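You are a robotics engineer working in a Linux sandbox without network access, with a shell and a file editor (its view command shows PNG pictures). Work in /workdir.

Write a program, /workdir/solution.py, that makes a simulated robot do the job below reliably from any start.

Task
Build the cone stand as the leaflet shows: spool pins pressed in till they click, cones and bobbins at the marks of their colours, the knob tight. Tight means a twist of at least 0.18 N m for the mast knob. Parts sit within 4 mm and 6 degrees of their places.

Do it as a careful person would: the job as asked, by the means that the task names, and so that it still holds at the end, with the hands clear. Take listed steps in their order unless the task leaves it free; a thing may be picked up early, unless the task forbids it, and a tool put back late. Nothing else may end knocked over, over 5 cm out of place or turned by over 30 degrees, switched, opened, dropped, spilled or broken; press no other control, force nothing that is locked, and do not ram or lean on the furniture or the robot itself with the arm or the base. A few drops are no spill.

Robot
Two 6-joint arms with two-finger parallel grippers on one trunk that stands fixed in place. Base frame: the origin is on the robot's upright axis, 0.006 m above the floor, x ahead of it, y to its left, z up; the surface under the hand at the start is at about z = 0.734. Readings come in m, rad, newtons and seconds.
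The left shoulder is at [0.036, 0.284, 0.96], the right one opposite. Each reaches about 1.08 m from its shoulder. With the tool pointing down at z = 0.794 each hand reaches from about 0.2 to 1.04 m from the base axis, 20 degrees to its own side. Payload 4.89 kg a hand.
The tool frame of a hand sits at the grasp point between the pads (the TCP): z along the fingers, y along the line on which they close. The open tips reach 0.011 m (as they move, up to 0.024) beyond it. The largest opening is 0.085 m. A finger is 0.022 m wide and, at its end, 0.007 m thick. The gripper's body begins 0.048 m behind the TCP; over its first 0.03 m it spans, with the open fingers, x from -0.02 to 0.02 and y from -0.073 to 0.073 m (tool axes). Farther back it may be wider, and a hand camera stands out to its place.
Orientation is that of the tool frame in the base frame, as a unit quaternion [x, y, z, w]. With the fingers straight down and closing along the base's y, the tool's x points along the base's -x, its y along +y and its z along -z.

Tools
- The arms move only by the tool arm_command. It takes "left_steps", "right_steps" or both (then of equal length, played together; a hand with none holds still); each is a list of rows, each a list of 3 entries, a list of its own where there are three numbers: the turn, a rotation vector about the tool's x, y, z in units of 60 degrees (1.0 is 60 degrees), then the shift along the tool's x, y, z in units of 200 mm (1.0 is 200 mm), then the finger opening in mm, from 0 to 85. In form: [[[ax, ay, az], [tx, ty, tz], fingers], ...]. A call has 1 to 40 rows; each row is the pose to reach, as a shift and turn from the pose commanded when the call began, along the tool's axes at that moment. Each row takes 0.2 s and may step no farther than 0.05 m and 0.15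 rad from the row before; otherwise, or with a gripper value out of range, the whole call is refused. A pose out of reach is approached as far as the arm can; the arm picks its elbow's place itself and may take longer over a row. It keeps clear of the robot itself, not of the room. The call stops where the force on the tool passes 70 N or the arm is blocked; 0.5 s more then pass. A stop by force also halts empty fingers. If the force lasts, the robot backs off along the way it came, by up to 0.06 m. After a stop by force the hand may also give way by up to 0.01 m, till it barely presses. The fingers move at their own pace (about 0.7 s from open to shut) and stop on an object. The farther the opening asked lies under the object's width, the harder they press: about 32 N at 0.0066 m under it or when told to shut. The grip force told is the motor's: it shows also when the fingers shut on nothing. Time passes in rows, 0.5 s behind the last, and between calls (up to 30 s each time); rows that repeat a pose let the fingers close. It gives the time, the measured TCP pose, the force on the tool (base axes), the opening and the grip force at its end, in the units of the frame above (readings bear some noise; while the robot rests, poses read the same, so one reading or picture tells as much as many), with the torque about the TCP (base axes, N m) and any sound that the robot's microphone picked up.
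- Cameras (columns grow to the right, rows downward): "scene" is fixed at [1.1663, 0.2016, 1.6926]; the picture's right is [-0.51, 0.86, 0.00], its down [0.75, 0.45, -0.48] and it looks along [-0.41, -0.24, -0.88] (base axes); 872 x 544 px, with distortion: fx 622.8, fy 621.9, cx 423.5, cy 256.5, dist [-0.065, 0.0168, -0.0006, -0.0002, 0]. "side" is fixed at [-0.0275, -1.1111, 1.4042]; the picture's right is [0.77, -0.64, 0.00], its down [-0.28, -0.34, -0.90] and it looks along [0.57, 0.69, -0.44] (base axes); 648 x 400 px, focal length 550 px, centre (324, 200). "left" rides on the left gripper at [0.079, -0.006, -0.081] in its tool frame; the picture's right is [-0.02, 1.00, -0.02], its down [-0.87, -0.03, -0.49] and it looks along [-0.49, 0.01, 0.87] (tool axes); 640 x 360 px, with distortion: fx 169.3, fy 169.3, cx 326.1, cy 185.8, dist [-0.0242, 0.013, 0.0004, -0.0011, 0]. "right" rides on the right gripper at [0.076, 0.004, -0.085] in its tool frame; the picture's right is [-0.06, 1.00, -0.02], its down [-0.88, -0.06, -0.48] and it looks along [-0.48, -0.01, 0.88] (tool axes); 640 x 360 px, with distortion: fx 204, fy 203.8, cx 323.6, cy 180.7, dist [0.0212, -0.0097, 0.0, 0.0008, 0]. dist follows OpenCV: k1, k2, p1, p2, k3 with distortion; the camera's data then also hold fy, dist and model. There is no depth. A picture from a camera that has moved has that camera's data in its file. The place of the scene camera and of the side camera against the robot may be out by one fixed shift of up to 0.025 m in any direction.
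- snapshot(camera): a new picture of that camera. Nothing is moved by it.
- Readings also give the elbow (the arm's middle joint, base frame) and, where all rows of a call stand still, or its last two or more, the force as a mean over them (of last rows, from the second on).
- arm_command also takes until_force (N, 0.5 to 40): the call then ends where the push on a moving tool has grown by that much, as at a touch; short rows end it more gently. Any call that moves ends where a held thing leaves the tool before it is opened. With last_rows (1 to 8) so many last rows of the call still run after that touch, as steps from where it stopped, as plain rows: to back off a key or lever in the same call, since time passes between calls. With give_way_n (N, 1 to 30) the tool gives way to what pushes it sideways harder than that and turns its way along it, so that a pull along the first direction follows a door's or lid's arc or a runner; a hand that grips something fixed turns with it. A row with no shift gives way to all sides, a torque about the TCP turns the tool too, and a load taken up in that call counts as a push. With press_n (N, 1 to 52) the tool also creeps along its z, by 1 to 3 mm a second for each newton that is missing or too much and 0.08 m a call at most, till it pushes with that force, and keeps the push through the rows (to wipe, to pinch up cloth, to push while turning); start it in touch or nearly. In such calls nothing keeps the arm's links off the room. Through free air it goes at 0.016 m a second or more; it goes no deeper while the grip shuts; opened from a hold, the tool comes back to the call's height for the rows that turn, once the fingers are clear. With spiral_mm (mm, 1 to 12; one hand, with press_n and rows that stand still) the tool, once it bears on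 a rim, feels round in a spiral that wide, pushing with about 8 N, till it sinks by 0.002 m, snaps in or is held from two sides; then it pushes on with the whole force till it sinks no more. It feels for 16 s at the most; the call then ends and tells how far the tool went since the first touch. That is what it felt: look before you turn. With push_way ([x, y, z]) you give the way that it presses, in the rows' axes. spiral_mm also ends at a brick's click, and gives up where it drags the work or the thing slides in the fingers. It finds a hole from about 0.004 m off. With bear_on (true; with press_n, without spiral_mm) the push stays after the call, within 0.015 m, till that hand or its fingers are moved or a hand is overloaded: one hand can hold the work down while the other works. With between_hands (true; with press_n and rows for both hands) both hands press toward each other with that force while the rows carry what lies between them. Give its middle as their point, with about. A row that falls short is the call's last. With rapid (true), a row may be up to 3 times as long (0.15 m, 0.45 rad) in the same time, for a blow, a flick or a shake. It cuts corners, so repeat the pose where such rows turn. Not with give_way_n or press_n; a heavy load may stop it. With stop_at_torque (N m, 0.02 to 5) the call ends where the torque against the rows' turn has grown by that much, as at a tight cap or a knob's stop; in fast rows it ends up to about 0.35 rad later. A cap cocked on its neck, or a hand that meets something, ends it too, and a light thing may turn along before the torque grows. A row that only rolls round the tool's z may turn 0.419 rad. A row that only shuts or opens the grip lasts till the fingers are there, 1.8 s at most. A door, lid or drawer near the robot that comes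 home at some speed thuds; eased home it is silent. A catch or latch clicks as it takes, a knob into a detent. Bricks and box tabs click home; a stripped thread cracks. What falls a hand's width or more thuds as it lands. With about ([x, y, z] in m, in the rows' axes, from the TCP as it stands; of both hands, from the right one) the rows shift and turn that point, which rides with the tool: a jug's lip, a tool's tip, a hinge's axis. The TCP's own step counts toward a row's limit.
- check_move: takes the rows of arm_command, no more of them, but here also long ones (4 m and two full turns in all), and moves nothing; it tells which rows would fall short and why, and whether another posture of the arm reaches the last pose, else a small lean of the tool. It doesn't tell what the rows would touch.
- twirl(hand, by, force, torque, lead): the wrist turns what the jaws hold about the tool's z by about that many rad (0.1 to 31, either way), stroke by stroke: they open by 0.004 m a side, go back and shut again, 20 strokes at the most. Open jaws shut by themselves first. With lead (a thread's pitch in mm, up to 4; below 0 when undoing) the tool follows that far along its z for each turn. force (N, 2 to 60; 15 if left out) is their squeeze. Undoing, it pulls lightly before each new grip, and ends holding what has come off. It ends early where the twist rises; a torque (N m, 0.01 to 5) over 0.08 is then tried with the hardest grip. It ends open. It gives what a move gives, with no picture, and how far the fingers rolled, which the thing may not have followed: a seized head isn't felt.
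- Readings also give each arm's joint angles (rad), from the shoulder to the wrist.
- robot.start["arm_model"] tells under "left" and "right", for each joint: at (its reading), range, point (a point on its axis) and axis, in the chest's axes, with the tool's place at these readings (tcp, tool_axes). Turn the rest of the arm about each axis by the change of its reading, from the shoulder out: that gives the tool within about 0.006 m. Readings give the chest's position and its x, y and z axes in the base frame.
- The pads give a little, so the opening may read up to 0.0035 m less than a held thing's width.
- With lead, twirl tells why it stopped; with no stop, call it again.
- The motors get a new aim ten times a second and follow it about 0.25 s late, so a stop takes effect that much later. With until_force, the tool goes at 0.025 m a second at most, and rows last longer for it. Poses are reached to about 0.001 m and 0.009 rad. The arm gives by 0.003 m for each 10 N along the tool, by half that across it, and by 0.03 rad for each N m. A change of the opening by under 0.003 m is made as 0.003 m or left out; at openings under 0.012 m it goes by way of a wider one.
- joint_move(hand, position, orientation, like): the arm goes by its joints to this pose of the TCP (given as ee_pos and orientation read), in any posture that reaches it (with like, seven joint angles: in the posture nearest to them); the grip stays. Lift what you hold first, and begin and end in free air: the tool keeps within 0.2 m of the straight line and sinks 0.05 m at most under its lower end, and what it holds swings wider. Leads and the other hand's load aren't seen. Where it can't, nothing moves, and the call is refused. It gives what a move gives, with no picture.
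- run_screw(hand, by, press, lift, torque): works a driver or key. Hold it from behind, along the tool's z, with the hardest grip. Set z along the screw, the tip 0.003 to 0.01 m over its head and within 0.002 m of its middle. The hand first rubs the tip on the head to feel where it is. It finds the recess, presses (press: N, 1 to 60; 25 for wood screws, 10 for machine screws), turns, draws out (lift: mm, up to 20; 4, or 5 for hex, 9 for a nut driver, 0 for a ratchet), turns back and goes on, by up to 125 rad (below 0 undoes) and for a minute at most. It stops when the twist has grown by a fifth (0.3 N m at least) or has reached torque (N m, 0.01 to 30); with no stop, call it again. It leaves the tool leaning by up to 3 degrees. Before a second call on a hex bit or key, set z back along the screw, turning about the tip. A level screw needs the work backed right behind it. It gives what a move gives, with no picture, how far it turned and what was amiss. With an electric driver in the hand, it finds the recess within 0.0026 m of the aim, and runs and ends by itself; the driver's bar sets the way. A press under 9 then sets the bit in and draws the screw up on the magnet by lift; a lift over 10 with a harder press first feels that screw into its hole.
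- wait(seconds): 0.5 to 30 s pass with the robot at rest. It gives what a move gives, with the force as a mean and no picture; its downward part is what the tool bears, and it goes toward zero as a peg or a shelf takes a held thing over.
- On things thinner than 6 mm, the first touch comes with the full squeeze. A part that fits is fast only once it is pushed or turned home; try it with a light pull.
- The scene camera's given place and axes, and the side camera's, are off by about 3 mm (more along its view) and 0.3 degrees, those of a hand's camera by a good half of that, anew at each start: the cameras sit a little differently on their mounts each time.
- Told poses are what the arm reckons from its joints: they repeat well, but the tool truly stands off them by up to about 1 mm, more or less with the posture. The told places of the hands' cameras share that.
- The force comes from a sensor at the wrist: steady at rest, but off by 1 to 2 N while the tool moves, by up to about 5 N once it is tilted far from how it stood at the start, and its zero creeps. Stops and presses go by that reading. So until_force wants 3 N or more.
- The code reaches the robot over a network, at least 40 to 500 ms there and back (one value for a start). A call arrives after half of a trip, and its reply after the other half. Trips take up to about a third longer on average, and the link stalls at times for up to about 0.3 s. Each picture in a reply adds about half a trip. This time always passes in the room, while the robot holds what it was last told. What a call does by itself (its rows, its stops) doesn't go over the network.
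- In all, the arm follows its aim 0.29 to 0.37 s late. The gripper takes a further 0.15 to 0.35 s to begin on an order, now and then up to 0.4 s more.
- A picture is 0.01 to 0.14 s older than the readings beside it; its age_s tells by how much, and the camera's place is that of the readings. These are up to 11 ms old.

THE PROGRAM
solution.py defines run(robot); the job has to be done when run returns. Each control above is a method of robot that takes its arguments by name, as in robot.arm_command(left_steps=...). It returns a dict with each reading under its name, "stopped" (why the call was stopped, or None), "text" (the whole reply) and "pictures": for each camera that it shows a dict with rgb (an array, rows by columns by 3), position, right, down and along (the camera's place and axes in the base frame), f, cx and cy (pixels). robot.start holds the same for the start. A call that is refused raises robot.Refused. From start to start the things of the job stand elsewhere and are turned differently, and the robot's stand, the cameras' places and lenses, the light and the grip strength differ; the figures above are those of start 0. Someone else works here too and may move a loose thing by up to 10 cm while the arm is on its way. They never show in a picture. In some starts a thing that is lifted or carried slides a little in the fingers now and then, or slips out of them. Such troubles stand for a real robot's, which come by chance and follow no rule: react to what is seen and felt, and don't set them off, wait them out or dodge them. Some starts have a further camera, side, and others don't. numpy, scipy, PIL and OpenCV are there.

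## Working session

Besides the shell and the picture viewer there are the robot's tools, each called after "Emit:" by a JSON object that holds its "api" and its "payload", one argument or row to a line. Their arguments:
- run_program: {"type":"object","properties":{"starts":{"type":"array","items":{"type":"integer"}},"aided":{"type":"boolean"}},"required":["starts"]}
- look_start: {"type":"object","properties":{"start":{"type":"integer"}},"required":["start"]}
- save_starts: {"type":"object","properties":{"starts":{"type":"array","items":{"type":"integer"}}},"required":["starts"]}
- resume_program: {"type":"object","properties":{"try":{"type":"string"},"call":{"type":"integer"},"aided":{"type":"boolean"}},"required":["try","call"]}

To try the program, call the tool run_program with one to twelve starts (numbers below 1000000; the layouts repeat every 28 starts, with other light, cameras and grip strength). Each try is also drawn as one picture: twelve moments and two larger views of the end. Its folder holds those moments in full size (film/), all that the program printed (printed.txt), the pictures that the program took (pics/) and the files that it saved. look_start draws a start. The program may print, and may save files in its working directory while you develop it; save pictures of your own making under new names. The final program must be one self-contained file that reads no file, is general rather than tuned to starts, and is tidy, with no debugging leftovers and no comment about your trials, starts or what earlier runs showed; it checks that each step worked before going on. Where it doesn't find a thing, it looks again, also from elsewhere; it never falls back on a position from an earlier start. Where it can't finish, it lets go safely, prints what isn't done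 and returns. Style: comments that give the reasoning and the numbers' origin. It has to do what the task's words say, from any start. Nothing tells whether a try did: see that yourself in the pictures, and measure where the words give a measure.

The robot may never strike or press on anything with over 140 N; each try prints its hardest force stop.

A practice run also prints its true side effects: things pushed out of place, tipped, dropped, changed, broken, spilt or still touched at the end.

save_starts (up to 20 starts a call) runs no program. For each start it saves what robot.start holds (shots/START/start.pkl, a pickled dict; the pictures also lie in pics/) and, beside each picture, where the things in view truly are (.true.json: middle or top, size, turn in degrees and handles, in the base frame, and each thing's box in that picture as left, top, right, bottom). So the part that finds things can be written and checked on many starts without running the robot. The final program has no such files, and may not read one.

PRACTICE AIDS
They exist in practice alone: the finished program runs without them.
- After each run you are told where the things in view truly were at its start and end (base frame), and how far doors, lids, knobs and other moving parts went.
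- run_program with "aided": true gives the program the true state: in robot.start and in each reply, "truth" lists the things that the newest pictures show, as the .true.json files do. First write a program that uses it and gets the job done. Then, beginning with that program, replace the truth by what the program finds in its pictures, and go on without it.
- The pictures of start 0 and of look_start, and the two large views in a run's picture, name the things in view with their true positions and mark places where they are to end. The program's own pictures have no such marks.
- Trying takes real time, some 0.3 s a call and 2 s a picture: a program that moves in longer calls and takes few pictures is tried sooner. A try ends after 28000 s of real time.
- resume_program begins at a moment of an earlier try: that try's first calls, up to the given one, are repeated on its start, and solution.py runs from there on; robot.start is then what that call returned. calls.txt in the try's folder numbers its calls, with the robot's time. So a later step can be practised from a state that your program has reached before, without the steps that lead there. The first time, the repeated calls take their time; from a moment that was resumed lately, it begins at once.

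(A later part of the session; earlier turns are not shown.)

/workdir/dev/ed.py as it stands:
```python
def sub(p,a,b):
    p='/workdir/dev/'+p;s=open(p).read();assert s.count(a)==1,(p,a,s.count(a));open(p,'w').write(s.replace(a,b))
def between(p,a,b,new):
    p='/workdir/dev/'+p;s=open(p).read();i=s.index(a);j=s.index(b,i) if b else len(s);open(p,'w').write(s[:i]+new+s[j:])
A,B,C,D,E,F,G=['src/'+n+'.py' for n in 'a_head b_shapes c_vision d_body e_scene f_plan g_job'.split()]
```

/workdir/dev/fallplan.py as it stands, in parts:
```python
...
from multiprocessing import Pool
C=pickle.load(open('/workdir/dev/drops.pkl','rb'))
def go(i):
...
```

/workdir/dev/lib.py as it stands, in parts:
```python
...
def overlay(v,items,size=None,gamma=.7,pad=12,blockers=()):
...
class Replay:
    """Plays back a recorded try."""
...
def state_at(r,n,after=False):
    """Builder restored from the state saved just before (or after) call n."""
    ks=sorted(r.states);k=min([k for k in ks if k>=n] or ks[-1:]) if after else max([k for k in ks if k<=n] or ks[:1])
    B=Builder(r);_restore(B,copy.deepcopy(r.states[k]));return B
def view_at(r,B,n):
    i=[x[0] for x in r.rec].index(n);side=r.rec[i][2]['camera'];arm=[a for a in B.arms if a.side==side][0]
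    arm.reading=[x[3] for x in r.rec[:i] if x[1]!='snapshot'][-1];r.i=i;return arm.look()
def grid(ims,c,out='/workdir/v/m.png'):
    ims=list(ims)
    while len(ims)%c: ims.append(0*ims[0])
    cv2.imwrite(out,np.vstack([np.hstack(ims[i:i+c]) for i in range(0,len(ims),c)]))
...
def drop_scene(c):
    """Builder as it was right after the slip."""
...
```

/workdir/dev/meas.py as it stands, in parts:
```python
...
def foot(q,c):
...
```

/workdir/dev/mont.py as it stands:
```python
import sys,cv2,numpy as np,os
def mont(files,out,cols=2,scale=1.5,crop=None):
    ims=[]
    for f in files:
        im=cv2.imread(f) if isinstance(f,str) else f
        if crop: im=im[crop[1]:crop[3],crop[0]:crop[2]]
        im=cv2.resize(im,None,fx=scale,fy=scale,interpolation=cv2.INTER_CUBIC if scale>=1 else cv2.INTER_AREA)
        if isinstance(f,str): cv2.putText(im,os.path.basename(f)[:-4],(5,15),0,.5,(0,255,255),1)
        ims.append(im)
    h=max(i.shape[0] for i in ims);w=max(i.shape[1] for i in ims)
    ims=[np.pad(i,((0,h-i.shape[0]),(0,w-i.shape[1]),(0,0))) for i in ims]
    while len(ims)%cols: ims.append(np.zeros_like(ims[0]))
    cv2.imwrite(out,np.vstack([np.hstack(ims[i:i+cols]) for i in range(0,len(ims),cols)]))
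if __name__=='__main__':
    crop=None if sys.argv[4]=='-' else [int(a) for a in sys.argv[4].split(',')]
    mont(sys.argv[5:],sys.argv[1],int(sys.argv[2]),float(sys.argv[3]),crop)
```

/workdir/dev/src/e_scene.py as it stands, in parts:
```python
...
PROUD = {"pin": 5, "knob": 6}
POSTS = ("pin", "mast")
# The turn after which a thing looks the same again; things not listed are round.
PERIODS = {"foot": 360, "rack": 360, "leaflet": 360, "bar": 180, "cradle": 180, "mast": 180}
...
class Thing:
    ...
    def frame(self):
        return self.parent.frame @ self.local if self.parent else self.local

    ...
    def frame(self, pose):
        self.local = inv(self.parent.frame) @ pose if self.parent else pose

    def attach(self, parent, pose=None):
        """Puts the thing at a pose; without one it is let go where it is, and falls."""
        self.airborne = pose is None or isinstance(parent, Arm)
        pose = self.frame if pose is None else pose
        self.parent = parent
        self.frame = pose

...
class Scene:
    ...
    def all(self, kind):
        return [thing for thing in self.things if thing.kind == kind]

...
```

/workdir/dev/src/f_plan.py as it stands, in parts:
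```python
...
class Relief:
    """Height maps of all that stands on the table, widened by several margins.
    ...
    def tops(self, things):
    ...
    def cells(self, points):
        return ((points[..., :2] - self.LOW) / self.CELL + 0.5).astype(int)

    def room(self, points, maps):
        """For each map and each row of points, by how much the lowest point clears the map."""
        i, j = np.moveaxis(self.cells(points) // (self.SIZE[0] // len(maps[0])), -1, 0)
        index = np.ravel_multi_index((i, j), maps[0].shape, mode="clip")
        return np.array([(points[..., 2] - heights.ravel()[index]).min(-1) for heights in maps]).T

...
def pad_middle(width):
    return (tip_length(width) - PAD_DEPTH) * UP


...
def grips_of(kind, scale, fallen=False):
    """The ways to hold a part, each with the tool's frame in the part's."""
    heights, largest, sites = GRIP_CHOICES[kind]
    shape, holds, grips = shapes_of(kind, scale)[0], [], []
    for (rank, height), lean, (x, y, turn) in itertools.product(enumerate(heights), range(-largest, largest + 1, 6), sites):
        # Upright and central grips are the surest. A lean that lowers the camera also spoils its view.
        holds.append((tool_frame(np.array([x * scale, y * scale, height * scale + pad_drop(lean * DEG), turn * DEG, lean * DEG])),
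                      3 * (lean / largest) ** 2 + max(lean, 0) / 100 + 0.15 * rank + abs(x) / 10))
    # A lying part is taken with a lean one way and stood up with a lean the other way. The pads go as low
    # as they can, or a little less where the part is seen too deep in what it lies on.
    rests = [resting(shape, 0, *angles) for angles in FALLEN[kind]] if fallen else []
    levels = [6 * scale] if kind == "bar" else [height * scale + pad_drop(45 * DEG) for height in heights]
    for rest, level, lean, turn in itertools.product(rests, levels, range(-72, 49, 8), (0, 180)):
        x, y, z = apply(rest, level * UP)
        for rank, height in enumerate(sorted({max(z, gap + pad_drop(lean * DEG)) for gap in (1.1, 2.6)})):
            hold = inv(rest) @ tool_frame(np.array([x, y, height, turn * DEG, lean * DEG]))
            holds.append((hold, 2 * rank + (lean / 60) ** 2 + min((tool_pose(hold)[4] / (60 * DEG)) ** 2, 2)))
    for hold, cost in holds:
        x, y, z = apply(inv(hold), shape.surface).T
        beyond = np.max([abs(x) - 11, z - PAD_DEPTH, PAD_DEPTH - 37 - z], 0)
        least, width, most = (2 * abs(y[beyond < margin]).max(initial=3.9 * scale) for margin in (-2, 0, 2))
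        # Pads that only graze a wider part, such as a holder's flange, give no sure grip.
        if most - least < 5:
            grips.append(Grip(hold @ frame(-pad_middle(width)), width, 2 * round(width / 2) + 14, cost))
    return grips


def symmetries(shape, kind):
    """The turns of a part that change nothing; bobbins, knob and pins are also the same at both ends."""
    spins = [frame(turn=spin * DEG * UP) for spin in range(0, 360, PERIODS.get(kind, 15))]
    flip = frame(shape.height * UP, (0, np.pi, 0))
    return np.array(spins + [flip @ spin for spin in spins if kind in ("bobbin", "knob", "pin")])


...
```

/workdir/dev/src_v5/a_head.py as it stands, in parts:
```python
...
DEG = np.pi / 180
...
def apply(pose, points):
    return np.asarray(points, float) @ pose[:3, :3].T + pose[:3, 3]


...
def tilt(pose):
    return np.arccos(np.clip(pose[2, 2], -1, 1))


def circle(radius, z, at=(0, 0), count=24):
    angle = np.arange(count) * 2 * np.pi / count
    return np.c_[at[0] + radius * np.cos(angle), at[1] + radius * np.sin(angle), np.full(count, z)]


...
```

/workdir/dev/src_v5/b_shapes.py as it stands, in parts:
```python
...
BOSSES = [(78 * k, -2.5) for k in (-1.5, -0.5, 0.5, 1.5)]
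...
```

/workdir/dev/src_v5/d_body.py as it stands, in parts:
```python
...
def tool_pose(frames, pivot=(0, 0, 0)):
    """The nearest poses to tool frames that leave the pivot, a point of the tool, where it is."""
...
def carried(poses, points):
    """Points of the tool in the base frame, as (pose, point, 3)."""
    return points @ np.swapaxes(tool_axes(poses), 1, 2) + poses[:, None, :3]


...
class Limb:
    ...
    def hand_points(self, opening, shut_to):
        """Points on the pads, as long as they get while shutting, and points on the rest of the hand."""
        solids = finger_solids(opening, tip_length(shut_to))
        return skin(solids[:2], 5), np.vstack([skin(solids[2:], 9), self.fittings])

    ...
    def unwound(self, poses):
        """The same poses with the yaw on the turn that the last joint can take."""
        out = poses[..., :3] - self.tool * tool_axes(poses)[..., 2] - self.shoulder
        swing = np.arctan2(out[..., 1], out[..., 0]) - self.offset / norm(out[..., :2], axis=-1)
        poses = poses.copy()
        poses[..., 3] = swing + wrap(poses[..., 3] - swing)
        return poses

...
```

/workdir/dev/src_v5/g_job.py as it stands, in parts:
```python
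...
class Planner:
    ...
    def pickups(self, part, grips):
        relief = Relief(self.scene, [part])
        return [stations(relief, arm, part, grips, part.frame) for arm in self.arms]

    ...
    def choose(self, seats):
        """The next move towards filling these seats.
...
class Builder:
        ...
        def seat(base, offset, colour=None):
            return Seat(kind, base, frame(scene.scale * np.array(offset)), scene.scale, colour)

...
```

Emit:
{"api": "run_program", "payload": {
  "starts": [158,159,160,161,162,163,164,165,166,171]
}}

```text
start 158: the program ran to its end; ended at 1307 s after 472 calls; force stops 0; side effects: none; picture: runs/018_start158/film.png
truly, at the start (base frame, m): cone stand foot middle [0.835, -0.125, 0.763], turned -91.0 degrees; cone holder middle [0.848, -0.333, 0.759], turned 145.0 degrees; thread cone middle [0.743, 0.096, 0.792], turned -21.0 degrees; cone holder middle [0.745, -0.504, 0.759], turned 136.0 degrees; thread cone middle [0.875, 0.113, 0.792], turned -102.0 degrees; cone holder middle [0.659, -0.182, 0.759], turned -89.0 degrees; thread cone middle [0.643, 0.148, 0.792], turned -104.0 degrees; cone holder middle [1.025, -0.384, 0.759], turned -40.0 degrees; thread cone middle [0.844, 0.2, 0.792], turned -86.0 degrees; wound bobbin middle [0.634, -0.075, 0.747], turned -154.0 degrees; wound bobbin middle [0.679, -0.265, 0.747], turned 32.0 degrees; guide mast middle [0.918, -0.508, 0.844], turned 81.0 degrees; thread guide bar middle [0.71, 0.302, 0.76], turned 18.0 degrees; spool pin middle [0.946, -0.337, 0.785], turned 124.0 degrees; spool pin middle [0.94, -0.378, 0.785], turned -9.0 degrees; spool pin middle [0.933, -0.419, 0.785], turned 117.0 degrees
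truly, at the end (base frame, m): cone stand foot middle [0.835, -0.125, 0.763], turned -91.0 degrees; cone holder middle [0.832, -0.084, 0.79], turned -137.0 degrees; thread cone middle [0.833, -0.003, 0.828], turned -21.0 degrees; cone holder middle [0.831, -0.165, 0.79], turned -164.0 degrees; thread cone middle [0.832, -0.085, 0.828], turned -132.0 degrees; cone holder middle [0.83, -0.247, 0.79], turned -138.0 degrees; thread cone middle [0.831, -0.165, 0.828], turned -74.0 degrees; cone holder middle [0.833, -0.003, 0.79], turned 34.0 degrees; thread cone middle [0.83, -0.247, 0.828], turned 5.0 degrees; wound bobbin middle [0.779, -0.044, 0.761], turned -154.0 degrees; wound bobbin middle [0.778, -0.205, 0.761], turned 66.0 degrees; guide mast middle [0.891, -0.126, 0.854], turned 90.0 degrees; thread guide bar middle [0.89, -0.125, 0.933], turned 92.0 degrees; spool pin middle [0.831, -0.247, 0.794], turned 134.0 degrees; spool pin middle [0.834, -0.003, 0.794], turned 104.0 degrees; spool pin middle [0.832, -0.165, 0.794], turned -130.0 degrees
Setback: the holder is not where it was
The cone stand is built.

start 159: the program ran to its end; ended at 1160 s after 466 calls; force stops 0; side effects: none; picture: runs/018_start159/film.png
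truly, at the start (base frame, m): cone stand foot middle [0.903, -0.084, 0.756], turned -88.0 degrees; cone holder middle [0.752, -0.189, 0.752], turned 122.0 degrees; thread cone middle [0.761, 0.062, 0.784], turned -123.0 degrees; cone holder middle [0.65, -0.41, 0.752], turned 179.0 degrees; thread cone middle [0.873, 0.181, 0.784], turned 95.0 degrees; cone holder middle [1.004, -0.437, 0.752], turned -1.0 degrees; thread cone middle [0.693, 0.159, 0.784], turned -146.0 degrees; cone holder middle [0.83, -0.601, 0.752], turned -24.0 degrees; thread cone middle [0.988, 0.165, 0.784], turned -98.0 degrees; wound bobbin middle [0.77, -0.01, 0.741], turned 29.0 degrees; wound bobbin middle [0.734, -0.081, 0.741], turned -177.0 degrees; guide mast middle [0.8, -0.458, 0.833], turned 115.0 degrees; thread guide bar middle [0.625, 0.012, 0.741], turned -100.0 degrees; spool pin middle [0.79, -0.303, 0.777], turned -88.0 degrees; spool pin middle [0.797, -0.342, 0.777], turned 114.0 degrees; spool pin middle [0.804, -0.38, 0.777], turned 129.0 degrees
truly, at the end (base frame, m): cone stand foot middle [0.877, -0.114, 0.756], turned -97.0 degrees; cone holder middle [0.889, 0.0, 0.781], turned 98.0 degrees; thread cone middle [0.888, 0.0, 0.817], turned -129.0 degrees; cone holder middle [0.88, -0.075, 0.781], turned 67.0 degrees; thread cone middle [0.879, -0.075, 0.817], turned -152.0 degrees; cone holder middle [0.86, -0.228, 0.781], turned 55.0 degrees; thread cone middle [0.87, -0.152, 0.817], turned -122.0 degrees; cone holder middle [0.87, -0.152, 0.781], turned 44.0 degrees; thread cone middle [0.86, -0.228, 0.817], turned -30.0 degrees; wound bobbin middle [0.834, -0.031, 0.754], turned -38.0 degrees; wound bobbin middle [0.815, -0.183, 0.754], turned 163.0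 degrees; guide mast middle [0.929, -0.12, 0.842], turned -98.0 degrees; thread guide bar middle [0.929, -0.12, 0.917], turned 80.0 degrees; spool pin middle [0.889, 0.0, 0.785], turned 59.0 degrees; spool pin middle [0.879, -0.075, 0.785], turned -98.0 degrees; spool pin middle [0.87, -0.152, 0.785], turned -144.0 degrees
Setback: the leaflet is not where it was
Setback: the leaflet is not where it was
The cone stand is built.

start 160: the program ran to its end; ended at 1135 s after 444 calls; force stops 0; side effects: none; picture: runs/018_start160/film.png
truly, at the start (base frame, m): cone stand foot middle [0.806, -0.087, 0.768], turned -108.0 degrees; cone holder middle [0.876, -0.598, 0.764], turned -62.0 degrees; thread cone middle [0.827, 0.14, 0.797], turned -156.0 degrees; cone holder middle [0.581, -0.354, 0.764], turned -11.0 degrees; thread cone middle [0.682, 0.197, 0.797], turned 129.0 degrees; cone holder middle [1.014, -0.33, 0.764], turned -61.0 degrees; thread cone middle [0.917, 0.118, 0.797], turned -66.0 degrees; cone holder middle [0.743, -0.404, 0.764], turned -115.0 degrees; thread cone middle [0.777, 0.224, 0.797], turned 66.0 degrees; wound bobbin middle [0.63, -0.026, 0.752], turned 56.0 degrees; wound bobbin middle [0.656, -0.076, 0.752], turned -95.0 degrees; guide mast middle [0.813, -0.498, 0.848], turned 83.0 degrees; thread guide bar middle [0.815, 0.339, 0.757], turned 145.0 degrees; spool pin middle [0.834, -0.328, 0.789], turned 87.0 degrees; spool pin middle [0.829, -0.369, 0.789], turned -152.0 degrees; spool pin middle [0.824, -0.41, 0.789], turned 76.0 degrees
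truly, at the end (base frame, m): cone stand foot middle [0.806, -0.087, 0.768], turned -108.0 degrees; cone holder middle [0.767, -0.201, 0.794], turned -21.0 degrees; thread cone middle [0.84, 0.029, 0.832], turned -158.0 degrees; cone holder middle [0.815, -0.049, 0.794], turned 17.0 degrees; thread cone middle [0.815, -0.049, 0.832], turned 142.0 degrees; cone holder middle [0.792, -0.125, 0.794], turned -134.0 degrees; thread cone middle [0.791, -0.125, 0.832], turned -128.0 degrees; cone holder middle [0.84, 0.029, 0.794], turned -74.0 degrees; thread cone middle [0.768, -0.2, 0.832], turned -101.0 degrees; wound bobbin middle [0.777, 0.006, 0.766], turned 69.0 degrees; wound bobbin middle [0.729, -0.146, 0.766], turned -97.0 degrees; guide mast middle [0.858, -0.104, 0.857], turned 71.0 degrees; thread guide bar middle [0.858, -0.104, 0.936], turned 69.0 degrees; spool pin middle [0.767, -0.201, 0.799], turned 17.0 degrees; spool pin middle [0.816, -0.048, 0.799], turned -43.0 degrees; spool pin middle [0.84, 0.028, 0.799], turned -160.0 degrees
Setback: the knob is not where it was
The cone stand is built.

start 161: the program ran to its end; ended at 1113 s after 434 calls; force stops 0; side effects: none; picture: runs/018_start161/film.png
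truly, at the start (base frame, m): cone stand foot middle [0.871, -0.2, 0.753], turned -128.0 degrees; cone holder middle [0.66, -0.116, 0.748], turned 160.0 degrees; thread cone middle [0.993, -0.004, 0.78], turned 27.0 degrees; cone holder middle [0.767, -0.516, 0.748], turned 174.0 degrees; thread cone middle [0.81, 0.066, 0.78], turned -78.0 degrees; cone holder middle [0.722, -0.336, 0.748], turned -60.0 degrees; thread cone middle [0.711, 0.129, 0.78], turned -86.0 degrees; cone holder middle [0.64, -0.417, 0.748], turned -99.0 degrees; thread cone middle [0.909, 0.108, 0.78], turned -139.0 degrees; wound bobbin middle [0.659, -0.249, 0.737], turned 176.0 degrees; wound bobbin middle [0.648, -0.001, 0.737], turned 144.0 degrees; guide mast middle [0.845, -0.576, 0.829], turned 63.0 degrees; thread guide bar middle [0.957, 0.288, 0.743], turned 74.0 degrees; spool pin middle [0.921, -0.431, 0.773], turned -72.0 degrees; spool pin middle [0.903, -0.466, 0.773], turned -81.0 degrees; spool pin middle [0.885, -0.5, 0.773], turned -3.0 degrees
truly, at the end (base frame, m): cone stand foot middle [0.871, -0.2, 0.753], turned -128.0 degrees; cone holder middle [0.94, -0.108, 0.778], turned 149.0 degrees; thread cone middle [0.939, -0.108, 0.814], turned 65.0 degrees; cone holder middle [0.846, -0.229, 0.778], turned -164.0 degrees; thread cone middle [0.892, -0.169, 0.814], turned -85.0 degrees; cone holder middle [0.893, -0.168, 0.778], turned -53.0 degrees; thread cone middle [0.845, -0.228, 0.814], turned -90.0 degrees; cone holder middle [0.798, -0.289, 0.778], turned -76.0 degrees; thread cone middle [0.798, -0.288, 0.814], turned 34.0 degrees; wound bobbin middle [0.876, -0.107, 0.751], turned -176.0 degrees; wound bobbin middle [0.782, -0.227, 0.751], turned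 121.0 degrees; guide mast middle [0.912, -0.233, 0.838], turned 51.0 degrees; thread guide bar middle [0.912, -0.232, 0.913], turned 48.0 degrees; spool pin middle [0.94, -0.108, 0.782], turned 82.0 degrees; spool pin middle [0.799, -0.289, 0.782], turned -138.0 degrees; spool pin middle [0.846, -0.229, 0.782], turned 121.0 degrees
Setback: the holder slipped out of the fingers
The cone stand is built.

start 162: the program ran to its end; ended at 1279 s after 430 calls; force stops 0; side effects: none; picture: runs/018_start162/film.png
truly, at the start (base frame, m): cone stand foot middle [0.846, -0.135, 0.766], turned -93.0 degrees; cone holder middle [0.796, -0.548, 0.761], turned 21.0 degrees; thread cone middle [0.831, 0.105, 0.795], turned 118.0 degrees; cone holder middle [0.654, -0.614, 0.761], turned -158.0 degrees; thread cone middle [0.823, 0.182, 0.795], turned 59.0 degrees; cone holder middle [0.711, -0.401, 0.761], turned -116.0 degrees; thread cone middle [0.689, 0.138, 0.795], turned -84.0 degrees; cone holder middle [0.807, -0.642, 0.761], turned 122.0 degrees; thread cone middle [0.955, 0.142, 0.795], turned -80.0 degrees; wound bobbin middle [0.657, -0.208, 0.749], turned 148.0 degrees; wound bobbin middle [0.632, -0.12, 0.749], turned 128.0 degrees; guide mast middle [0.885, -0.544, 0.847], turned 66.0 degrees; thread guide bar middle [0.782, 0.333, 0.755], turned -39.0 degrees; spool pin middle [0.956, -0.385, 0.787], turned -78.0 degrees; spool pin middle [0.939, -0.423, 0.787], turned 147.0 degrees; spool pin middle [0.922, -0.461, 0.787], turned 21.0 degrees
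truly, at the end (base frame, m): cone stand foot middle [0.846, -0.135, 0.766], turned -93.0 degrees; cone holder middle [0.846, -0.095, 0.792], turned 78.0 degrees; thread cone middle [0.85, -0.014, 0.83], turned 165.0 degrees; cone holder middle [0.85, -0.014, 0.792], turned -87.0 degrees; thread cone middle [0.846, -0.094, 0.83], turned 116.0 degrees; cone holder middle [0.84, -0.175, 0.792], turned -75.0 degrees; thread cone middle [0.84, -0.175, 0.83], turned -56.0 degrees; cone holder middle [0.836, -0.257, 0.792], turned 119.0 degrees; thread cone middle [0.835, -0.257, 0.83], turned -128.0 degrees; wound bobbin middle [0.794, -0.051, 0.764], turned 161.0 degrees; wound bobbin middle [0.785, -0.212, 0.764], turned 123.0 degrees; guide mast middle [0.902, -0.139, 0.856], turned 86.0 degrees; thread guide bar middle [0.902, -0.138, 0.936], turned -93.0 degrees; spool pin middle [0.841, -0.176, 0.796], turned -58.0 degrees; spool pin middle [0.836, -0.257, 0.796], turned -102.0 degrees; spool pin middle [0.851, -0.013, 0.797], turned 145.0 degrees
The cone stand is built.

start 163: the program ran to its end; ended at 974 s after 400 calls; force stops 0; side effects: none; picture: runs/018_start163/film.png
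truly, at the start (base frame, m): cone stand foot middle [0.813, -0.22, 0.76], turned 80.0 degrees; cone holder middle [0.826, -0.567, 0.755], turned -92.0 degrees; thread cone middle [0.876, 0.108, 0.789], turned 15.0 degrees; cone holder middle [0.792, -0.654, 0.755], turned 140.0 degrees; thread cone middle [0.682, 0.041, 0.789], turned -108.0 degrees; cone holder middle [0.678, -0.436, 0.755], turned 140.0 degrees; thread cone middle [0.951, -0.012, 0.789], turned 98.0 degrees; cone holder middle [0.943, -0.231, 0.755], turned 173.0 degrees; thread cone middle [0.828, 0.025, 0.789], turned -109.0 degrees; wound bobbin middle [0.663, -0.101, 0.743], turned -112.0 degrees; wound bobbin middle [0.658, -0.139, 0.743], turned -36.0 degrees; guide mast middle [0.94, -0.549, 0.842], turned 99.0 degrees; thread guide bar middle [0.736, 0.274, 0.746], turned 121.0 degrees; spool pin middle [0.913, -0.373, 0.781], turned -73.0 degrees; spool pin middle [0.919, -0.415, 0.781], turned 131.0 degrees; spool pin middle [0.926, -0.457, 0.781], turned 56.0 degrees
truly, at the end (base frame, m): cone stand foot middle [0.813, -0.22, 0.76], turned 80.0 degrees; cone holder middle [0.824, -0.18, 0.787], turned -41.0 degrees; thread cone middle [0.795, -0.343, 0.825], turned 96.0 degrees; cone holder middle [0.809, -0.262, 0.787], turned -154.0 degrees; thread cone middle [0.809, -0.261, 0.825], turned -87.0 degrees; cone holder middle [0.795, -0.343, 0.787], turned 175.0 degrees; thread cone middle [0.824, -0.179, 0.825], turned -166.0 degrees; cone holder middle [0.837, -0.098, 0.787], turned -151.0 degrees; thread cone middle [0.837, -0.098, 0.825], turned -104.0 degrees; wound bobbin middle [0.856, -0.311, 0.757], turned -167.0 degrees; wound bobbin middle [0.885, -0.148, 0.757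], turned -45.0 degrees; guide mast middle [0.757, -0.211, 0.852], turned -101.0 degrees; thread guide bar middle [0.757, -0.21, 0.933], turned -103.0 degrees; spool pin middle [0.809, -0.261, 0.791], turned -61.0 degrees; spool pin middle [0.795, -0.343, 0.791], turned -158.0 degrees; spool pin middle [0.837, -0.098, 0.791], turned 157.0 degrees
The cone stand is built.

start 164: the program ran to its end; ended at 1119 s after 418 calls; force stops 0; side effects: none; picture: runs/018_start164/film.png
truly, at the start (base frame, m): cone stand foot middle [0.847, -0.074, 0.761], turned -75.0 degrees; cone holder middle [0.791, -0.369, 0.757], turned 42.0 degrees; thread cone middle [0.786, 0.115, 0.788], turned 178.0 degrees; cone holder middle [0.647, -0.334, 0.757], turned 97.0 degrees; thread cone middle [0.681, 0.238, 0.788], turned -112.0 degrees; cone holder middle [0.614, -0.051, 0.757], turned -146.0 degrees; thread cone middle [0.669, 0.125, 0.788], turned -63.0 degrees; cone holder middle [0.769, -0.279, 0.757], turned 18.0 degrees; thread cone middle [0.907, 0.255, 0.788], turned 56.0 degrees; wound bobbin middle [0.681, -0.169, 0.746], turned -176.0 degrees; wound bobbin middle [0.61, 0.133, 0.746], turned 83.0 degrees; guide mast middle [0.966, -0.493, 0.837], turned 93.0 degrees; thread guide bar middle [0.901, 0.339, 0.758], turned -17.0 degrees; spool pin middle [0.957, -0.331, 0.781], turned -167.0 degrees; spool pin middle [0.959, -0.37, 0.781], turned -114.0 degrees; spool pin middle [0.961, -0.409, 0.781], turned -67.0 degrees
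truly, at the end (base frame, m): cone stand foot middle [0.847, -0.074, 0.761], turned -75.0 degrees; cone holder middle [0.874, -0.184, 0.786], turned 11.0 degrees; thread cone middle [0.816, 0.037, 0.821], turned 148.0 degrees; cone holder middle [0.835, -0.037, 0.786], turned 158.0 degrees; thread cone middle [0.835, -0.037, 0.821], turned -82.0 degrees; cone holder middle [0.817, 0.036, 0.786], turned -145.0 degrees; thread cone middle [0.854, -0.111, 0.821], turned -138.0 degrees; cone holder middle [0.854, -0.111, 0.786], turned -12.0 degrees; thread cone middle [0.874, -0.184, 0.821], turned 101.0 degrees; wound bobbin middle [0.777, -0.014, 0.759], turned -176.0 degrees; wound bobbin middle [0.815, -0.161, 0.759], turned -88.0 degrees; guide mast middle [0.898, -0.06, 0.846], turned 104.0 degrees; thread guide bar middle [0.898, -0.061, 0.92], turned -79.0 degrees; spool pin middle [0.817, 0.036, 0.79], turned -140.0 degrees; spool pin middle [0.874, -0.185, 0.79], turned 93.0 degrees; spool pin middle [0.835, -0.038, 0.79], turned -54.0 degrees
The cone stand is built.

start 165: the program ran to its end; ended at 1092 s after 431 calls; force stops 0; side effects: none; picture: runs/018_start165/film.png
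truly, at the start (base frame, m): cone stand foot middle [0.826, -0.018, 0.769], turned 163.0 degrees; cone holder middle [0.961, -0.398, 0.764], turned 58.0 degrees; thread cone middle [0.765, 0.14, 0.797], turned -153.0 degrees; cone holder middle [0.634, -0.177, 0.764], turned -108.0 degrees; thread cone middle [0.61, 0.256, 0.797], turned 19.0 degrees; cone holder middle [0.863, -0.241, 0.764], turned 79.0 degrees; thread cone middle [0.846, 0.244, 0.797], turned -86.0 degrees; cone holder middle [0.656, -0.287, 0.764], turned 66.0 degrees; thread cone middle [0.686, 0.149, 0.797], turned 65.0 degrees; wound bobbin middle [0.61, -0.027, 0.752], turned -43.0 degrees; wound bobbin middle [0.629, 0.096, 0.752], turned -21.0 degrees; guide mast middle [0.825, -0.501, 0.847], turned 96.0 degrees; thread guide bar middle [0.737, 0.425, 0.752], turned -158.0 degrees; spool pin middle [0.806, -0.333, 0.789], turned -72.0 degrees; spool pin middle [0.811, -0.373, 0.789], turned 129.0 degrees; spool pin middle [0.815, -0.413, 0.789], turned -151.0 degrees
truly, at the end (base frame, m): cone stand foot middle [0.826, -0.018, 0.769], turned 163.0 degrees; cone holder middle [0.714, 0.019, 0.794], turned -168.0 degrees; thread cone middle [0.94, -0.05, 0.831], turned -139.0 degrees; cone holder middle [0.789, -0.004, 0.794], turned -90.0 degrees; thread cone middle [0.864, -0.026, 0.831], turned -13.0 degrees; cone holder middle [0.864, -0.027, 0.794], turned 87.0 degrees; thread cone middle [0.789, -0.004, 0.831], turned -103.0 degrees; cone holder middle [0.94, -0.05, 0.794], turned 81.0 degrees; thread cone middle [0.714, 0.019, 0.831], turned 62.0 degrees; wound bobbin middle [0.919, 0.012, 0.767], turned -30.0 degrees; wound bobbin middle [0.766, 0.058, 0.767], turned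 8.0 degrees; guide mast middle [0.81, -0.07, 0.857], turned 161.0 degrees; thread guide bar middle [0.811, -0.07, 0.934], turned 159.0 degrees; spool pin middle [0.941, -0.051, 0.799], turned 68.0 degrees; spool pin middle [0.865, -0.027, 0.799], turned -137.0 degrees; spool pin middle [0.789, -0.004, 0.799], turned -39.0 degrees
Setback: the blue cone slipped out of the fingers
The cone stand is built.

start 166: the program ran to its end; ended at 1304 s after 492 calls; force stops 0; side effects: none; picture: runs/018_start166/film.png
truly, at the start (base frame, m): cone stand foot middle [0.832, 0.035, 0.758], turned -80.0 degrees; cone holder middle [0.764, -0.289, 0.753], turned 104.0 degrees; thread cone middle [0.696, 0.192, 0.786], turned 27.0 degrees; cone holder middle [0.691, 0.023, 0.753], turned -125.0 degrees; thread cone middle [1.003, 0.253, 0.786], turned 147.0 degrees; cone holder middle [0.857, -0.184, 0.753], turned 20.0 degrees; thread cone middle [0.892, 0.242, 0.786], turned 1.0 degrees; cone holder middle [1.058, -0.342, 0.753], turned 62.0 degrees; thread cone middle [0.728, 0.288, 0.786], turned -106.0 degrees; wound bobbin middle [0.639, 0.141, 0.741], turned 32.0 degrees; wound bobbin middle [0.809, 0.286, 0.741], turned -100.0 degrees; guide mast middle [0.916, -0.399, 0.837], turned 91.0 degrees; thread guide bar middle [0.823, 0.534, 0.741], turned 26.0 degrees; spool pin middle [0.944, -0.218, 0.779], turned -157.0 degrees; spool pin middle [0.941, -0.259, 0.779], turned 36.0 degrees; spool pin middle [0.939, -0.3, 0.779], turned 119.0 degrees
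truly, at the end (base frame, m): cone stand foot middle [0.832, 0.035, 0.758], turned -80.0 degrees; cone holder middle [0.764, -0.289, 0.753], turned 104.0 degrees; thread cone middle [0.639, 0.276, 0.786], turned 12.0 degrees; cone holder middle [0.64, -0.098, 0.753], turned -136.0 degrees; thread cone middle [1.003, 0.253, 0.786], turned 147.0 degrees; cone holder middle [0.857, -0.184, 0.753], turned 20.0 degrees; thread cone middle [0.892, 0.242, 0.786], turned 1.0 degrees; cone holder middle [1.058, -0.342, 0.753], turned 62.0 degrees; thread cone middle [0.728, 0.288, 0.786], turned -106.0 degrees; wound bobbin middle [0.791, 0.087, 0.76], turned -30.0 degrees; wound bobbin middle [0.791, -0.054, 0.756], turned -150.0 degrees; guide mast middle [0.916, -0.399, 0.837], turned 91.0 degrees; thread guide bar middle [0.823, 0.534, 0.741], turned 26.0 degrees; spool pin middle [0.944, -0.218, 0.779], turned -157.0 degrees; spool pin middle [0.941, -0.259, 0.779], turned 36.0 degrees; spool pin middle [0.939, -0.3, 0.779], turned 119.0 degrees
Setback: the pink bobbin slipped out of the fingers
Setback: no hand can get at the next bobbin or its place
Setback: the fingers shut to 12 mm on the pink bobbin, not to 21
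Setback: no hand can get at the next bobbin or its place
Setback: the fingers shut to 12 mm on the pink bobbin, not to 21
Setback: no hand can get at the next bobbin or its place
Setback: the fingers shut to 12 mm on the pink bobbin, not to 21
Setback: no hand can get at the next bobbin or its place
Setback: no hand can get at the next bobbin or its place
Setback: the fingers shut to 12 mm on the pink bobbin, not to 21
Setback: the pink bobbin is not where it was
Stopped: the pink bobbin is not where it was
Not done: mast not placed, pin not placed, pin not placed, pin not placed, pin not placed, red cone not placed, yellow cone not placed, green cone not placed, blue cone not placed, bar not placed, holder not placed, holder not placed, holder not placed, holder not placed, knob not placed, pink bobbin not placed

start 171: the program ran to its end; ended at 1598 s after 582 calls; force stops 0; side effects: none; picture: runs/018_start171/film.png
truly, at the start (base frame, m): cone stand foot middle [0.867, 0.028, 0.771], turned -91.0 degrees; cone holder middle [0.74, 0.035, 0.766], turned 28.0 degrees; thread cone middle [0.642, 0.23, 0.799], turned -173.0 degrees; cone holder middle [1.077, -0.271, 0.766], turned 173.0 degrees; thread cone middle [0.847, 0.305, 0.799], turned -8.0 degrees; cone holder middle [0.716, -0.313, 0.766], turned 107.0 degrees; thread cone middle [0.917, 0.234, 0.799], turned -88.0 degrees; cone holder middle [0.652, -0.22, 0.766], turned -128.0 degrees; thread cone middle [0.728, 0.176, 0.799], turned -167.0 degrees; wound bobbin middle [0.686, 0.12, 0.754], turned -155.0 degrees; wound bobbin middle [0.63, -0.025, 0.754], turned 176.0 degrees; guide mast middle [0.908, -0.336, 0.85], turned 129.0 degrees; thread guide bar middle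 [0.68, 0.452, 0.762], turned 40.0 degrees; spool pin middle [0.801, -0.204, 0.792], turned 65.0 degrees; spool pin middle [0.827, -0.236, 0.792], turned -31.0 degrees; spool pin middle [0.852, -0.268, 0.792], turned 103.0 degrees
truly, at the end (base frame, m): cone stand foot middle [0.857, -0.016, 0.771], turned -102.0 degrees; cone holder middle [0.879, 0.101, 0.797], turned 63.0 degrees; thread cone middle [0.879, 0.1, 0.834], turned -64.0 degrees; cone holder middle [0.83, -0.13, 0.797], turned 177.0 degrees; thread cone middle [0.862, 0.023, 0.834], turned -35.0 degrees; cone holder middle [0.847, -0.053, 0.797], turned 140.0 degrees; thread cone middle [0.847, -0.053, 0.834], turned -159.0 degrees; cone holder middle [0.863, 0.024, 0.797], turned -139.0 degrees; thread cone middle [0.83, -0.13, 0.834], turned -163.0 degrees; wound bobbin middle [0.819, 0.074, 0.769], turned -76.0 degrees; wound bobbin middle [0.787, -0.081, 0.769], turned 149.0 degrees; guide mast middle [0.91, -0.027, 0.859], turned 77.0 degrees; thread guide bar middle [0.91, -0.027, 0.936], turned -104.0 degrees; spool pin middle [0.846, -0.053, 0.801], turned 119.0 degrees; spool pin middle [0.862, 0.024, 0.801], turned 27.0 degrees; spool pin middle [0.879, 0.101, 0.801], turned 157.0 degrees
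Setback: the pin slipped out of the fingers
Setback: the holder is not where it was
Setback: the knob is not where it was
Setback: the knob is not where it was
The cone stand is built.
```

```bash
cd /workdir; export OMP_NUM_THREADS=1; dev/sec 018_start166 52 492 140 | grep -v -e 'grip \[.*s0' | head -48; cat > /tmp/a.py <<'E'
exec(open('/workdir/dev/lib.py').read())
ims=[]
r=Replay('018_start166');print(sorted(r.states))
for n in sorted(r.states):
    B=state_at(r,n);S=B.scene
    t=[t for t in S.things if str(t)=='pink bobbin'][0]
    print(n,'in foot',apply(inv(S.foot.frame),t.middle)/S.scale,'tilt %.0f'%(tilt(t.frame)/DEG),t.frame[:3,2])
E
python /tmp/a.py 2>&1 | grep -v Deprec
```

```text
[58 170s] picked w 21.3 of 21.0 merit 1.03 
[61 182s] THREAD bobbin calls 1 gap -0.0
[64 185s] confirm purple bobbin m0.91 sh0.86 [0.31 0.3 1.77] t0.0 
[64 185s] MOVE right pink bobbin cost 0.3 yaw -105 lean -6 grip [ 1. 0. 27.] -> foot [763. 103. 749.]
[72 207s] picked w 20.6 of 21.0 merit 0.86 
[73 211s] SETBACK the pink bobbin slipped out of the fingers
[98 264s] things pink bobbin [782. 80. 759.];
[98 264s] MOVE right holder cost 0.0 yaw 29 lean 0 grip [ 0. 0. 32.] -> None [639. -98. 735.]
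[103 291s] picked w 33.9 of 34.3 merit 0.84 
[106 298s] THREAD holder calls 1 gap 0.6
[108 301s] MOVE left red cone cost 0.0 yaw 15 lean 0 grip [ 0. 0. 85.] -> None [639. 277. 735.]
[114 329s] picked w 47.9 of 46.8 merit 0.99 
[117 336s] THREAD cone calls 1 gap -0.1
[119 340s] SETBACK no hand can get at the next bobbin or its place
[142 391s] things pink bobbin [786. 88. 749.];
[142 391s] MOVE left pink bobbin cost 0.0 yaw -30 lean 0 grip [ 0. 0. 26.] -> foot [763. 103. 749.]
[150 420s] SETBACK the fingers shut to 12 mm on the pink bobbin, not to 21
[172 463s] things pink bobbin [784. 83. 759.];
[172 463s] SETBACK no hand can get at the next bobbin or its place
[195 528s] things pink bobbin [787. 88. 749.];
[195 528s] MOVE left pink bobbin cost 1.5 yaw -30 lean -0 grip [ 0. 0. 26.] -> foot [763. 103. 749.]
[203 556s] SETBACK the fingers shut to 12 mm on the pink bobbin, not to 21
[226 601s] things pink bobbin [784. 83. 759.];
[226 601s] SETBACK no hand can get at the next bobbin or its place
[249 665s] things pink bobbin LOST;
[275 718s] things pink bobbin [789. 93. 749.];
[275 718s] MOVE left pink bobbin cost 1.5 yaw -61 lean 0 grip [ 0. 0. 26.] -> foot [763. 103. 749.]
[283 764s] SETBACK the fingers shut to 12 mm on the pink bobbin, not to 21
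[306 809s] things pink bobbin LOST;
[332 862s] things pink bobbin [762. 106. 737.];
[332 862s] SETBACK no hand can get at the next bobbin or its place
[355 938s] things pink bobbin LOST;
[381 994s] things pink bobbin [786. 85. 759.];
[381 994s] SETBACK no hand can get at the next bobbin or its place
[404 1072s] things pink bobbin LOST;
[430 1128s] things pink bobbin [792. 90. 749.];
[430 1128s] MOVE left pink bobbin cost 3.0 yaw -31 lean 0 grip [ 0. 0. 26.] -> foot [763. 103. 749.]
[438 1169s] SETBACK the fingers shut to 12 mm on the pink bobbin, not to 21
[460 1212s] things pink bobbin LOST;
[486 1266s] things pink bobbin [763. 110. 749.];
[486 1266s] MOVE right pink bobbin cost 0.3 yaw 60 lean 0 grip [ 0. 0. 26.] -> foot [763. 103. 749.]
[489 1294s] MISSED pink bobbin
[489 1294s] SETBACK the pink bobbin is not where it was
[489 1294s] SETBACK the pink bobbin is not where it was
[492 1304s] END real 1549 rss 486
[50, 64, 98, 108, 119, 142, 172, 195, 226, 275, 332, 381, 430, 486]
50 in foot [-135.46 -167.32    6.  ] tilt 0 [-0. -0.  1.]
64 in foot [-135.46 -167.32    6.  ] tilt 0 [-0. -0.  1.]
98 in foot [-57.25 -36.24  24.28] tilt 90 [ 0.45  0.89 -0.  ]
108 in foot [-57.25 -36.24  24.28] tilt 90 [ 0.45  0.89 -0.  ]
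119 in foot [-57.25 -36.24  24.28] tilt 90 [ 0.45  0.89 -0.  ]
142 in foot [-59.18 -34.16  20.01] tilt 0 [-0.  0.  1.]
172 in foot [-58.96 -33.77  24.28] tilt 90 [ 0.52  0.86 -0.  ]
195 in foot [-58.58 -33.24  20.01] tilt 0 [ 0. -0.  1.]
226 in foot [-59.27 -33.47  24.29] tilt 90 [ 0.51  0.86 -0.  ]
275 in foot [-63.38 -30.98  20.01] tilt 0 [0. 0. 1.]
332 in foot [-79.3  -54.46   8.71] tilt 10 [ 0.03 -0.18  0.98]
381 in foot [-57.81 -29.31  24.29] tilt 90 [ 0.87  0.49 -0.  ]
430 in foot [-60.02 -27.9   20.01] tilt 0 [-0.  0.  1.]
486 in foot [-84.5  -53.33  19.99] tilt 0 [-0.  0.  1.]
```

```bash
cd /workdir; export OMP_NUM_THREADS=1; cat > /tmp/a.py <<'E'
exec(open('/workdir/dev/lib.py').read())
ims=[]
r=Replay('018_start166')
B=state_at(r,98);S=B.scene
t=[t for t in S.things if str(t)=='pink bobbin'][0]
for k in [k for k in sorted(r.files) if k>73][:3]:
    v=view_at(r,B,k);ims.append(overlay(v,[(t.shape,t.frame)],(420,300),pad=25))
grid(ims,3)
grips=grips_of('bobbin',S.scale,True)
for (c,p),a in zip(B.planner.pickups(t,grips),B.arms): print(a.side,np.sort(c)[:5])
rel=Relief(S,[t]);arm=B.arms[0]
for g in grips[39::2]:
    fr=t.frame@symmetries(t.shape,t.kind)@g.frame
    P=arm.unwound(tool_pose(fr[(abs(fr[:,2,1])<.2)&(fr[:,2,2]<-.2)],pad_middle(g.width)))
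    if len(P):
        pads,rest=(rel.room(carried(P,pts),rel.maps) for pts in arm.hand_points(g.opening,round(g.width)))
        print('%.0f lean %.0f'%(g.width,P[0,4]/DEG),(P[:,3]/DEG).round(),pads[:,0].round(1),rest[:,0].round())
E
python /tmp/a.py 2>&1 | grep -v Deprec | head -24
```

```text
left [101.55 101.55 101.56 101.56 101.56]
right [101.53 101.53 101.53 101.53 101.53]
21 lean -72 [  63. -117.] [-20.4 -15.3] [-72.  -4.]
21 lean -72 [-117.   63.] [-18.8 -14.1] [  3. -12.]
21 lean -64 [  63. -117.] [-20.4 -15.3] [-49.   7.]
21 lean -64 [-117.   63.] [-18.2 -12.1] [10. -6.]
21 lean -56 [  63. -117.] [-20.4 -15.3] [-17.  15.]
21 lean -56 [-117.   63.] [-19.7 -12.5] [15. -1.]
21 lean -48 [  63. -117.] [-20.4  -8.7] [11. 20.]
21 lean -48 [-117.   63.] [-20.4 -14.4] [15.  4.]
21 lean -40 [  63. -117.] [-17.5  -9.6] [23. 25.]
21 lean -40 [-117.   63.] [-20.4 -15.3] [18.  8.]
21 lean -32 [  63. -117.] [-15.7  -9.9] [27. 29.]
21 lean -32 [-117.   63.] [-20.4 -15.3] [21. 12.]
21 lean -24 [  63. -117.] [-16.8 -12.3] [27. 32.]
21 lean -24 [-117.   63.] [-20.4 -15.3] [19. 16.]
21 lean -16 [  63. -117.] [-16.1 -14.9] [23. 26.]
21 lean -16 [-117.   63.] [-20.4 -15.3] [21. 16.]
21 lean -8 [  63. -117.] [-18.2 -17.3] [20. 22.]
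21 lean -8 [-117.   63.] [-20.4 -15.4] [18. 17.]
21 lean -0 [  63. -117.] [-20.4 -20.4] [18. 18.]
21 lean 0 [-117.   63.] [-20.4 -20.4] [18. 18.]
21 lean 8 [  63. -117.] [-20.4 -15.3] [21. 21.]
21 lean 8 [-117.   63.] [-18.5 -17.3] [20. 22.]
```

View /workdir/v/m.png

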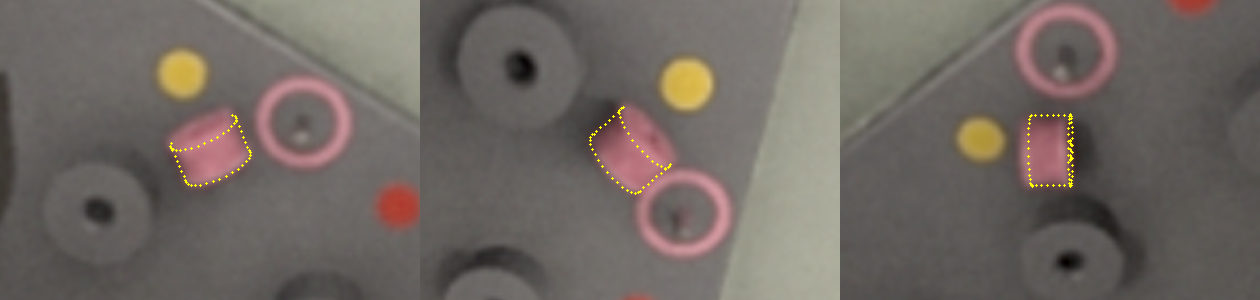

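```bash
cd /workdir; export OMP_NUM_THREADS=1; cat > /tmp/e.py <<'E'
exec(open('/workdir/dev/ed.py').read())
sub(F,'''    for rest, level, lean, turn in itertools.product(rests, levels, range(-72, 49, 8), (0, 180)):
''','''    places = [*itertools.product(levels, (0, 180))]
    # A wheel on its rim can also be got out of a corner by its two faces.
    places += [(shape.height / 2, 90)] if kind in WHEELS else []
    for rest, (level, turn), lean in itertools.product(rests, places, range(-72, 49, 8)):
''')
sub(F,'''if kind in ("bobbin", "knob", "pin")])''','''if kind in (*WHEELS, "pin")])''')
sub(E,'''POSTS = ("pin", "mast")
''','''POSTS, WHEELS = ("pin", "mast"), ("bobbin", "knob")
''')
E
python /tmp/e.py; cat > /tmp/a.py <<'E'
exec(open('/workdir/dev/lib.py').read())
r=Replay('018_start166');B=state_at(r,98);S=B.scene
for g in grips_of('bobbin',S.scale,True)[-32::3]: print('%.1f c%.2f'%(g.width,g.cost),g.frame[:3,2],g.frame[:3,3])
for k in range(4):
    m=B.planner.choose([s for s in S.seats if not s.part]);print(m.cost,m.part,m.pose,m.grip.width,m.seat.base,tilt(m.seat.frame())/DEG)
    if m.seat.base: break
    m.part.attach(None,m.seat.frame())
E
python /tmp/a.py 2>&1 | grep -v Deprec;  timeout 550 python dev/fallplan.py 57 pin cone mast bar 2>&1 | grep -v Deprec | cut -c1-130
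```

```text
12.3 c3.44 [ 0.31 -0.95 -0.  ] [-8.55 13.59  6.13]
12.3 c5.14 [ 0.44 -0.9  -0.  ] [-12.62  12.85   6.13]
12.3 c2.64 [ 0.67 -0.74 -0.  ] [-15.01  10.62   6.13]
12.3 c4.44 [ 0.77 -0.64 -0.  ] [-17.76   9.19   6.13]
12.3 c2.16 [ 0.91 -0.41 -0.  ] [-17.25   5.81   6.13]
12.3 c4.07 [ 0.96 -0.28 -0.  ] [-18.47   3.94   6.13]
12.3 c2.00 [ 1.  0. -0.] [-14.88   0.     6.13]
12.3 c4.02 [ 0.99  0.14 -0.  ] [-17.67  -1.99   6.13]
12.3 c2.16 [ 0.91  0.41 -0.  ] [-17.25  -5.81   6.13]
12.3 c4.28 [ 0.85  0.53 -0.  ] [-18.51  -7.57   6.13]
12.3 c2.64 [0.67 0.74 0.  ] [-15.01 -10.62   6.13]
5.235691559320623 pink bobbin [788.12  83.92 776.37  -0.47  -0.28] 12.251725415530512 None 90.0
1.1504589544117398 pink bobbin [ 653.94 -208.18  759.98    0.79   -0.84] 21.03212862999404 foot 0.0
57 bobbin t90 low-0.1 (746,39): l c5.2 l0>t90 r c1.2 l-48>seat cpu 12
1 pin t1 low29.0 (828,-228): r c0.0 l0>seat cpu 3
2 pin t0 low24.8 (919,-336): r c0.0 l-0>seat cpu 2
18 pin t90 low0.1 (885,-371): r c1.5 l-40>seat cpu 4
29 pin t105 low15.3 (928,-86): r c1.3 l-47>seat cpu 6
30 pin t0 low0.0 (877,-193): r c0.5 l-18>seat cpu 2
39 pin t1 low26.8 (808,152): l c0.0 l0>seat cpu 2
40 pin t91 low13.9 (863,122): l c2.8 l33>seat cpu 6
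41 pin t177 low14.6 (810,153): l c0.0 l-2>seat cpu 6
46 pin t69 low13.8 (860,-73): r c1.2 l-27>seat cpu 4
50 pin t105 low14.5 (880,26): r c1.2 l33>seat cpu 6
51 pin t103 low14.3 (883,37): r c1.2 l35>seat cpu 6
58 pin t1 low25.7 (817,-45): r c0.0 l1>seat cpu 3
61 pin t179 low13.9 (793,-116): r c0.0 l-0>seat cpu 5
65 pin t90 low13.4 (836,24): CLEAR holder l c0.0 l0>t0 FAIL cpu 105
66 pin t90 low0.2 (969,271): l c5.9 l-8>t90 l c1.1 l-48>seat cpu 26
67 pin t89 low28.6 (816,133): r c1.2 l-47>seat cpu 6
35 cone t0 low-0.1 (795,111): r c0.8 l18>seat cpu 1
36 cone t93 low-2.1 (644,301): l c1.4 l-38>seat cpu 2
43 cone t94 low-2.5 (1054,320): FAIL cpu 13
44 cone t94 low-2.0 (679,264): CLEAR blue cone l c0.0 l0>t0 l c1.3 l-46>seat cpu 16
68 cone t91 low-2.1 (622,-22): l c1.3 l-36>seat cpu 2
7 mast t0 low0.0 (900,-248): r c0.1 l6>seat cpu 1
16 mast t90 low14.0 (945,-9): FAIL cpu 12
20 mast t0 low14.0 (912,-233): r c0.2 l6>seat cpu 1
26 mast t96 low-0.4 (944,-284): r c5.4 l10>t90 l c1.2 l-48>seat cpu 13
37 mast t0 low-0.2 (819,-291): r c0.1 l0>seat cpu 1
45 mast t0 low14.1 (886,45): l c0.5 l18>seat cpu 1
48 mast t91 low-5.8 (1083,-353): FAIL cpu 13
56 mast t90 low-0.6 (982,114): FAIL cpu 12
8 bar t92 low-1.0 (806,234): l c6.7 l-16>t90 r c0.7 l72>seat cpu 23
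38 bar t1 low0.1 (765,222): l c0.4 l12>seat cpu 2
53 bar t176 low-1.3 (704,383): l c5.8 l28>t90 l c1.6 l40>seat cpu 21
62 bar t106 low2.1 (828,167): CLEAR knob r c0.0 l0>t0 FAIL cpu 40
69 bar t174 low-2.5 (909,177): l c6.6 l-18>t90 l c1.3 l-48>seat cpu 25
```

```bash
cd /workdir; export OMP_NUM_THREADS=1; cat > dev/topview.py <<'E'
def topview(S,t,size=420,span=300):
    rel=Relief(S);h=rel.tops([o for o in S.things if o is not t and o.local is not None])-S.table;m=rel.tops([t])-S.table
    im=cv2.applyColorMap(np.clip(np.sqrt(np.maximum(h,0))*17,0,255).astype(np.uint8),cv2.COLORMAP_BONE);im[m>0]=(0,0,255)
    i,j=rel.cells(t.frame[:3,3]);cv2.circle(im,(int(j),int(i)),3,(0,255,255),-1)
    i,j=rel.cells(t.middle);k=span//2;im=im[i-k:i+k,j-k:j+k][::-1,::-1]
    return cv2.resize(im,(size,size),interpolation=cv2.INTER_AREA)
E
cat > /tmp/a.py <<'E'
exec(open('/workdir/dev/lib.py').read());exec(open('/workdir/dev/topview.py').read())
C=pickle.load(open('/workdir/dev/drops.pkl','rb'));ims=[]
for i in (65,43,16,48,56,62):
    c=C[i];r,B,t=drop_scene(c);S=B.scene;t.attach(None,c['pose']);t.lost=False
    if t.kind in('mast','bar'):
        for o,at in zip(S.all('cone'),BOSSES): o.attach(S.foot,S.foot.frame@frame(S.scale*np.r_[at,34]))
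    im=topview(S,t,400,220);cv2.putText(im,'%d %s'%(i,t.kind),(5,20),0,.7,(0,255,0),2);ims.append(im)
grid(ims,3)
E
python /tmp/a.py 2>&1 | grep -v Deprec
```

```text
(no output)
```

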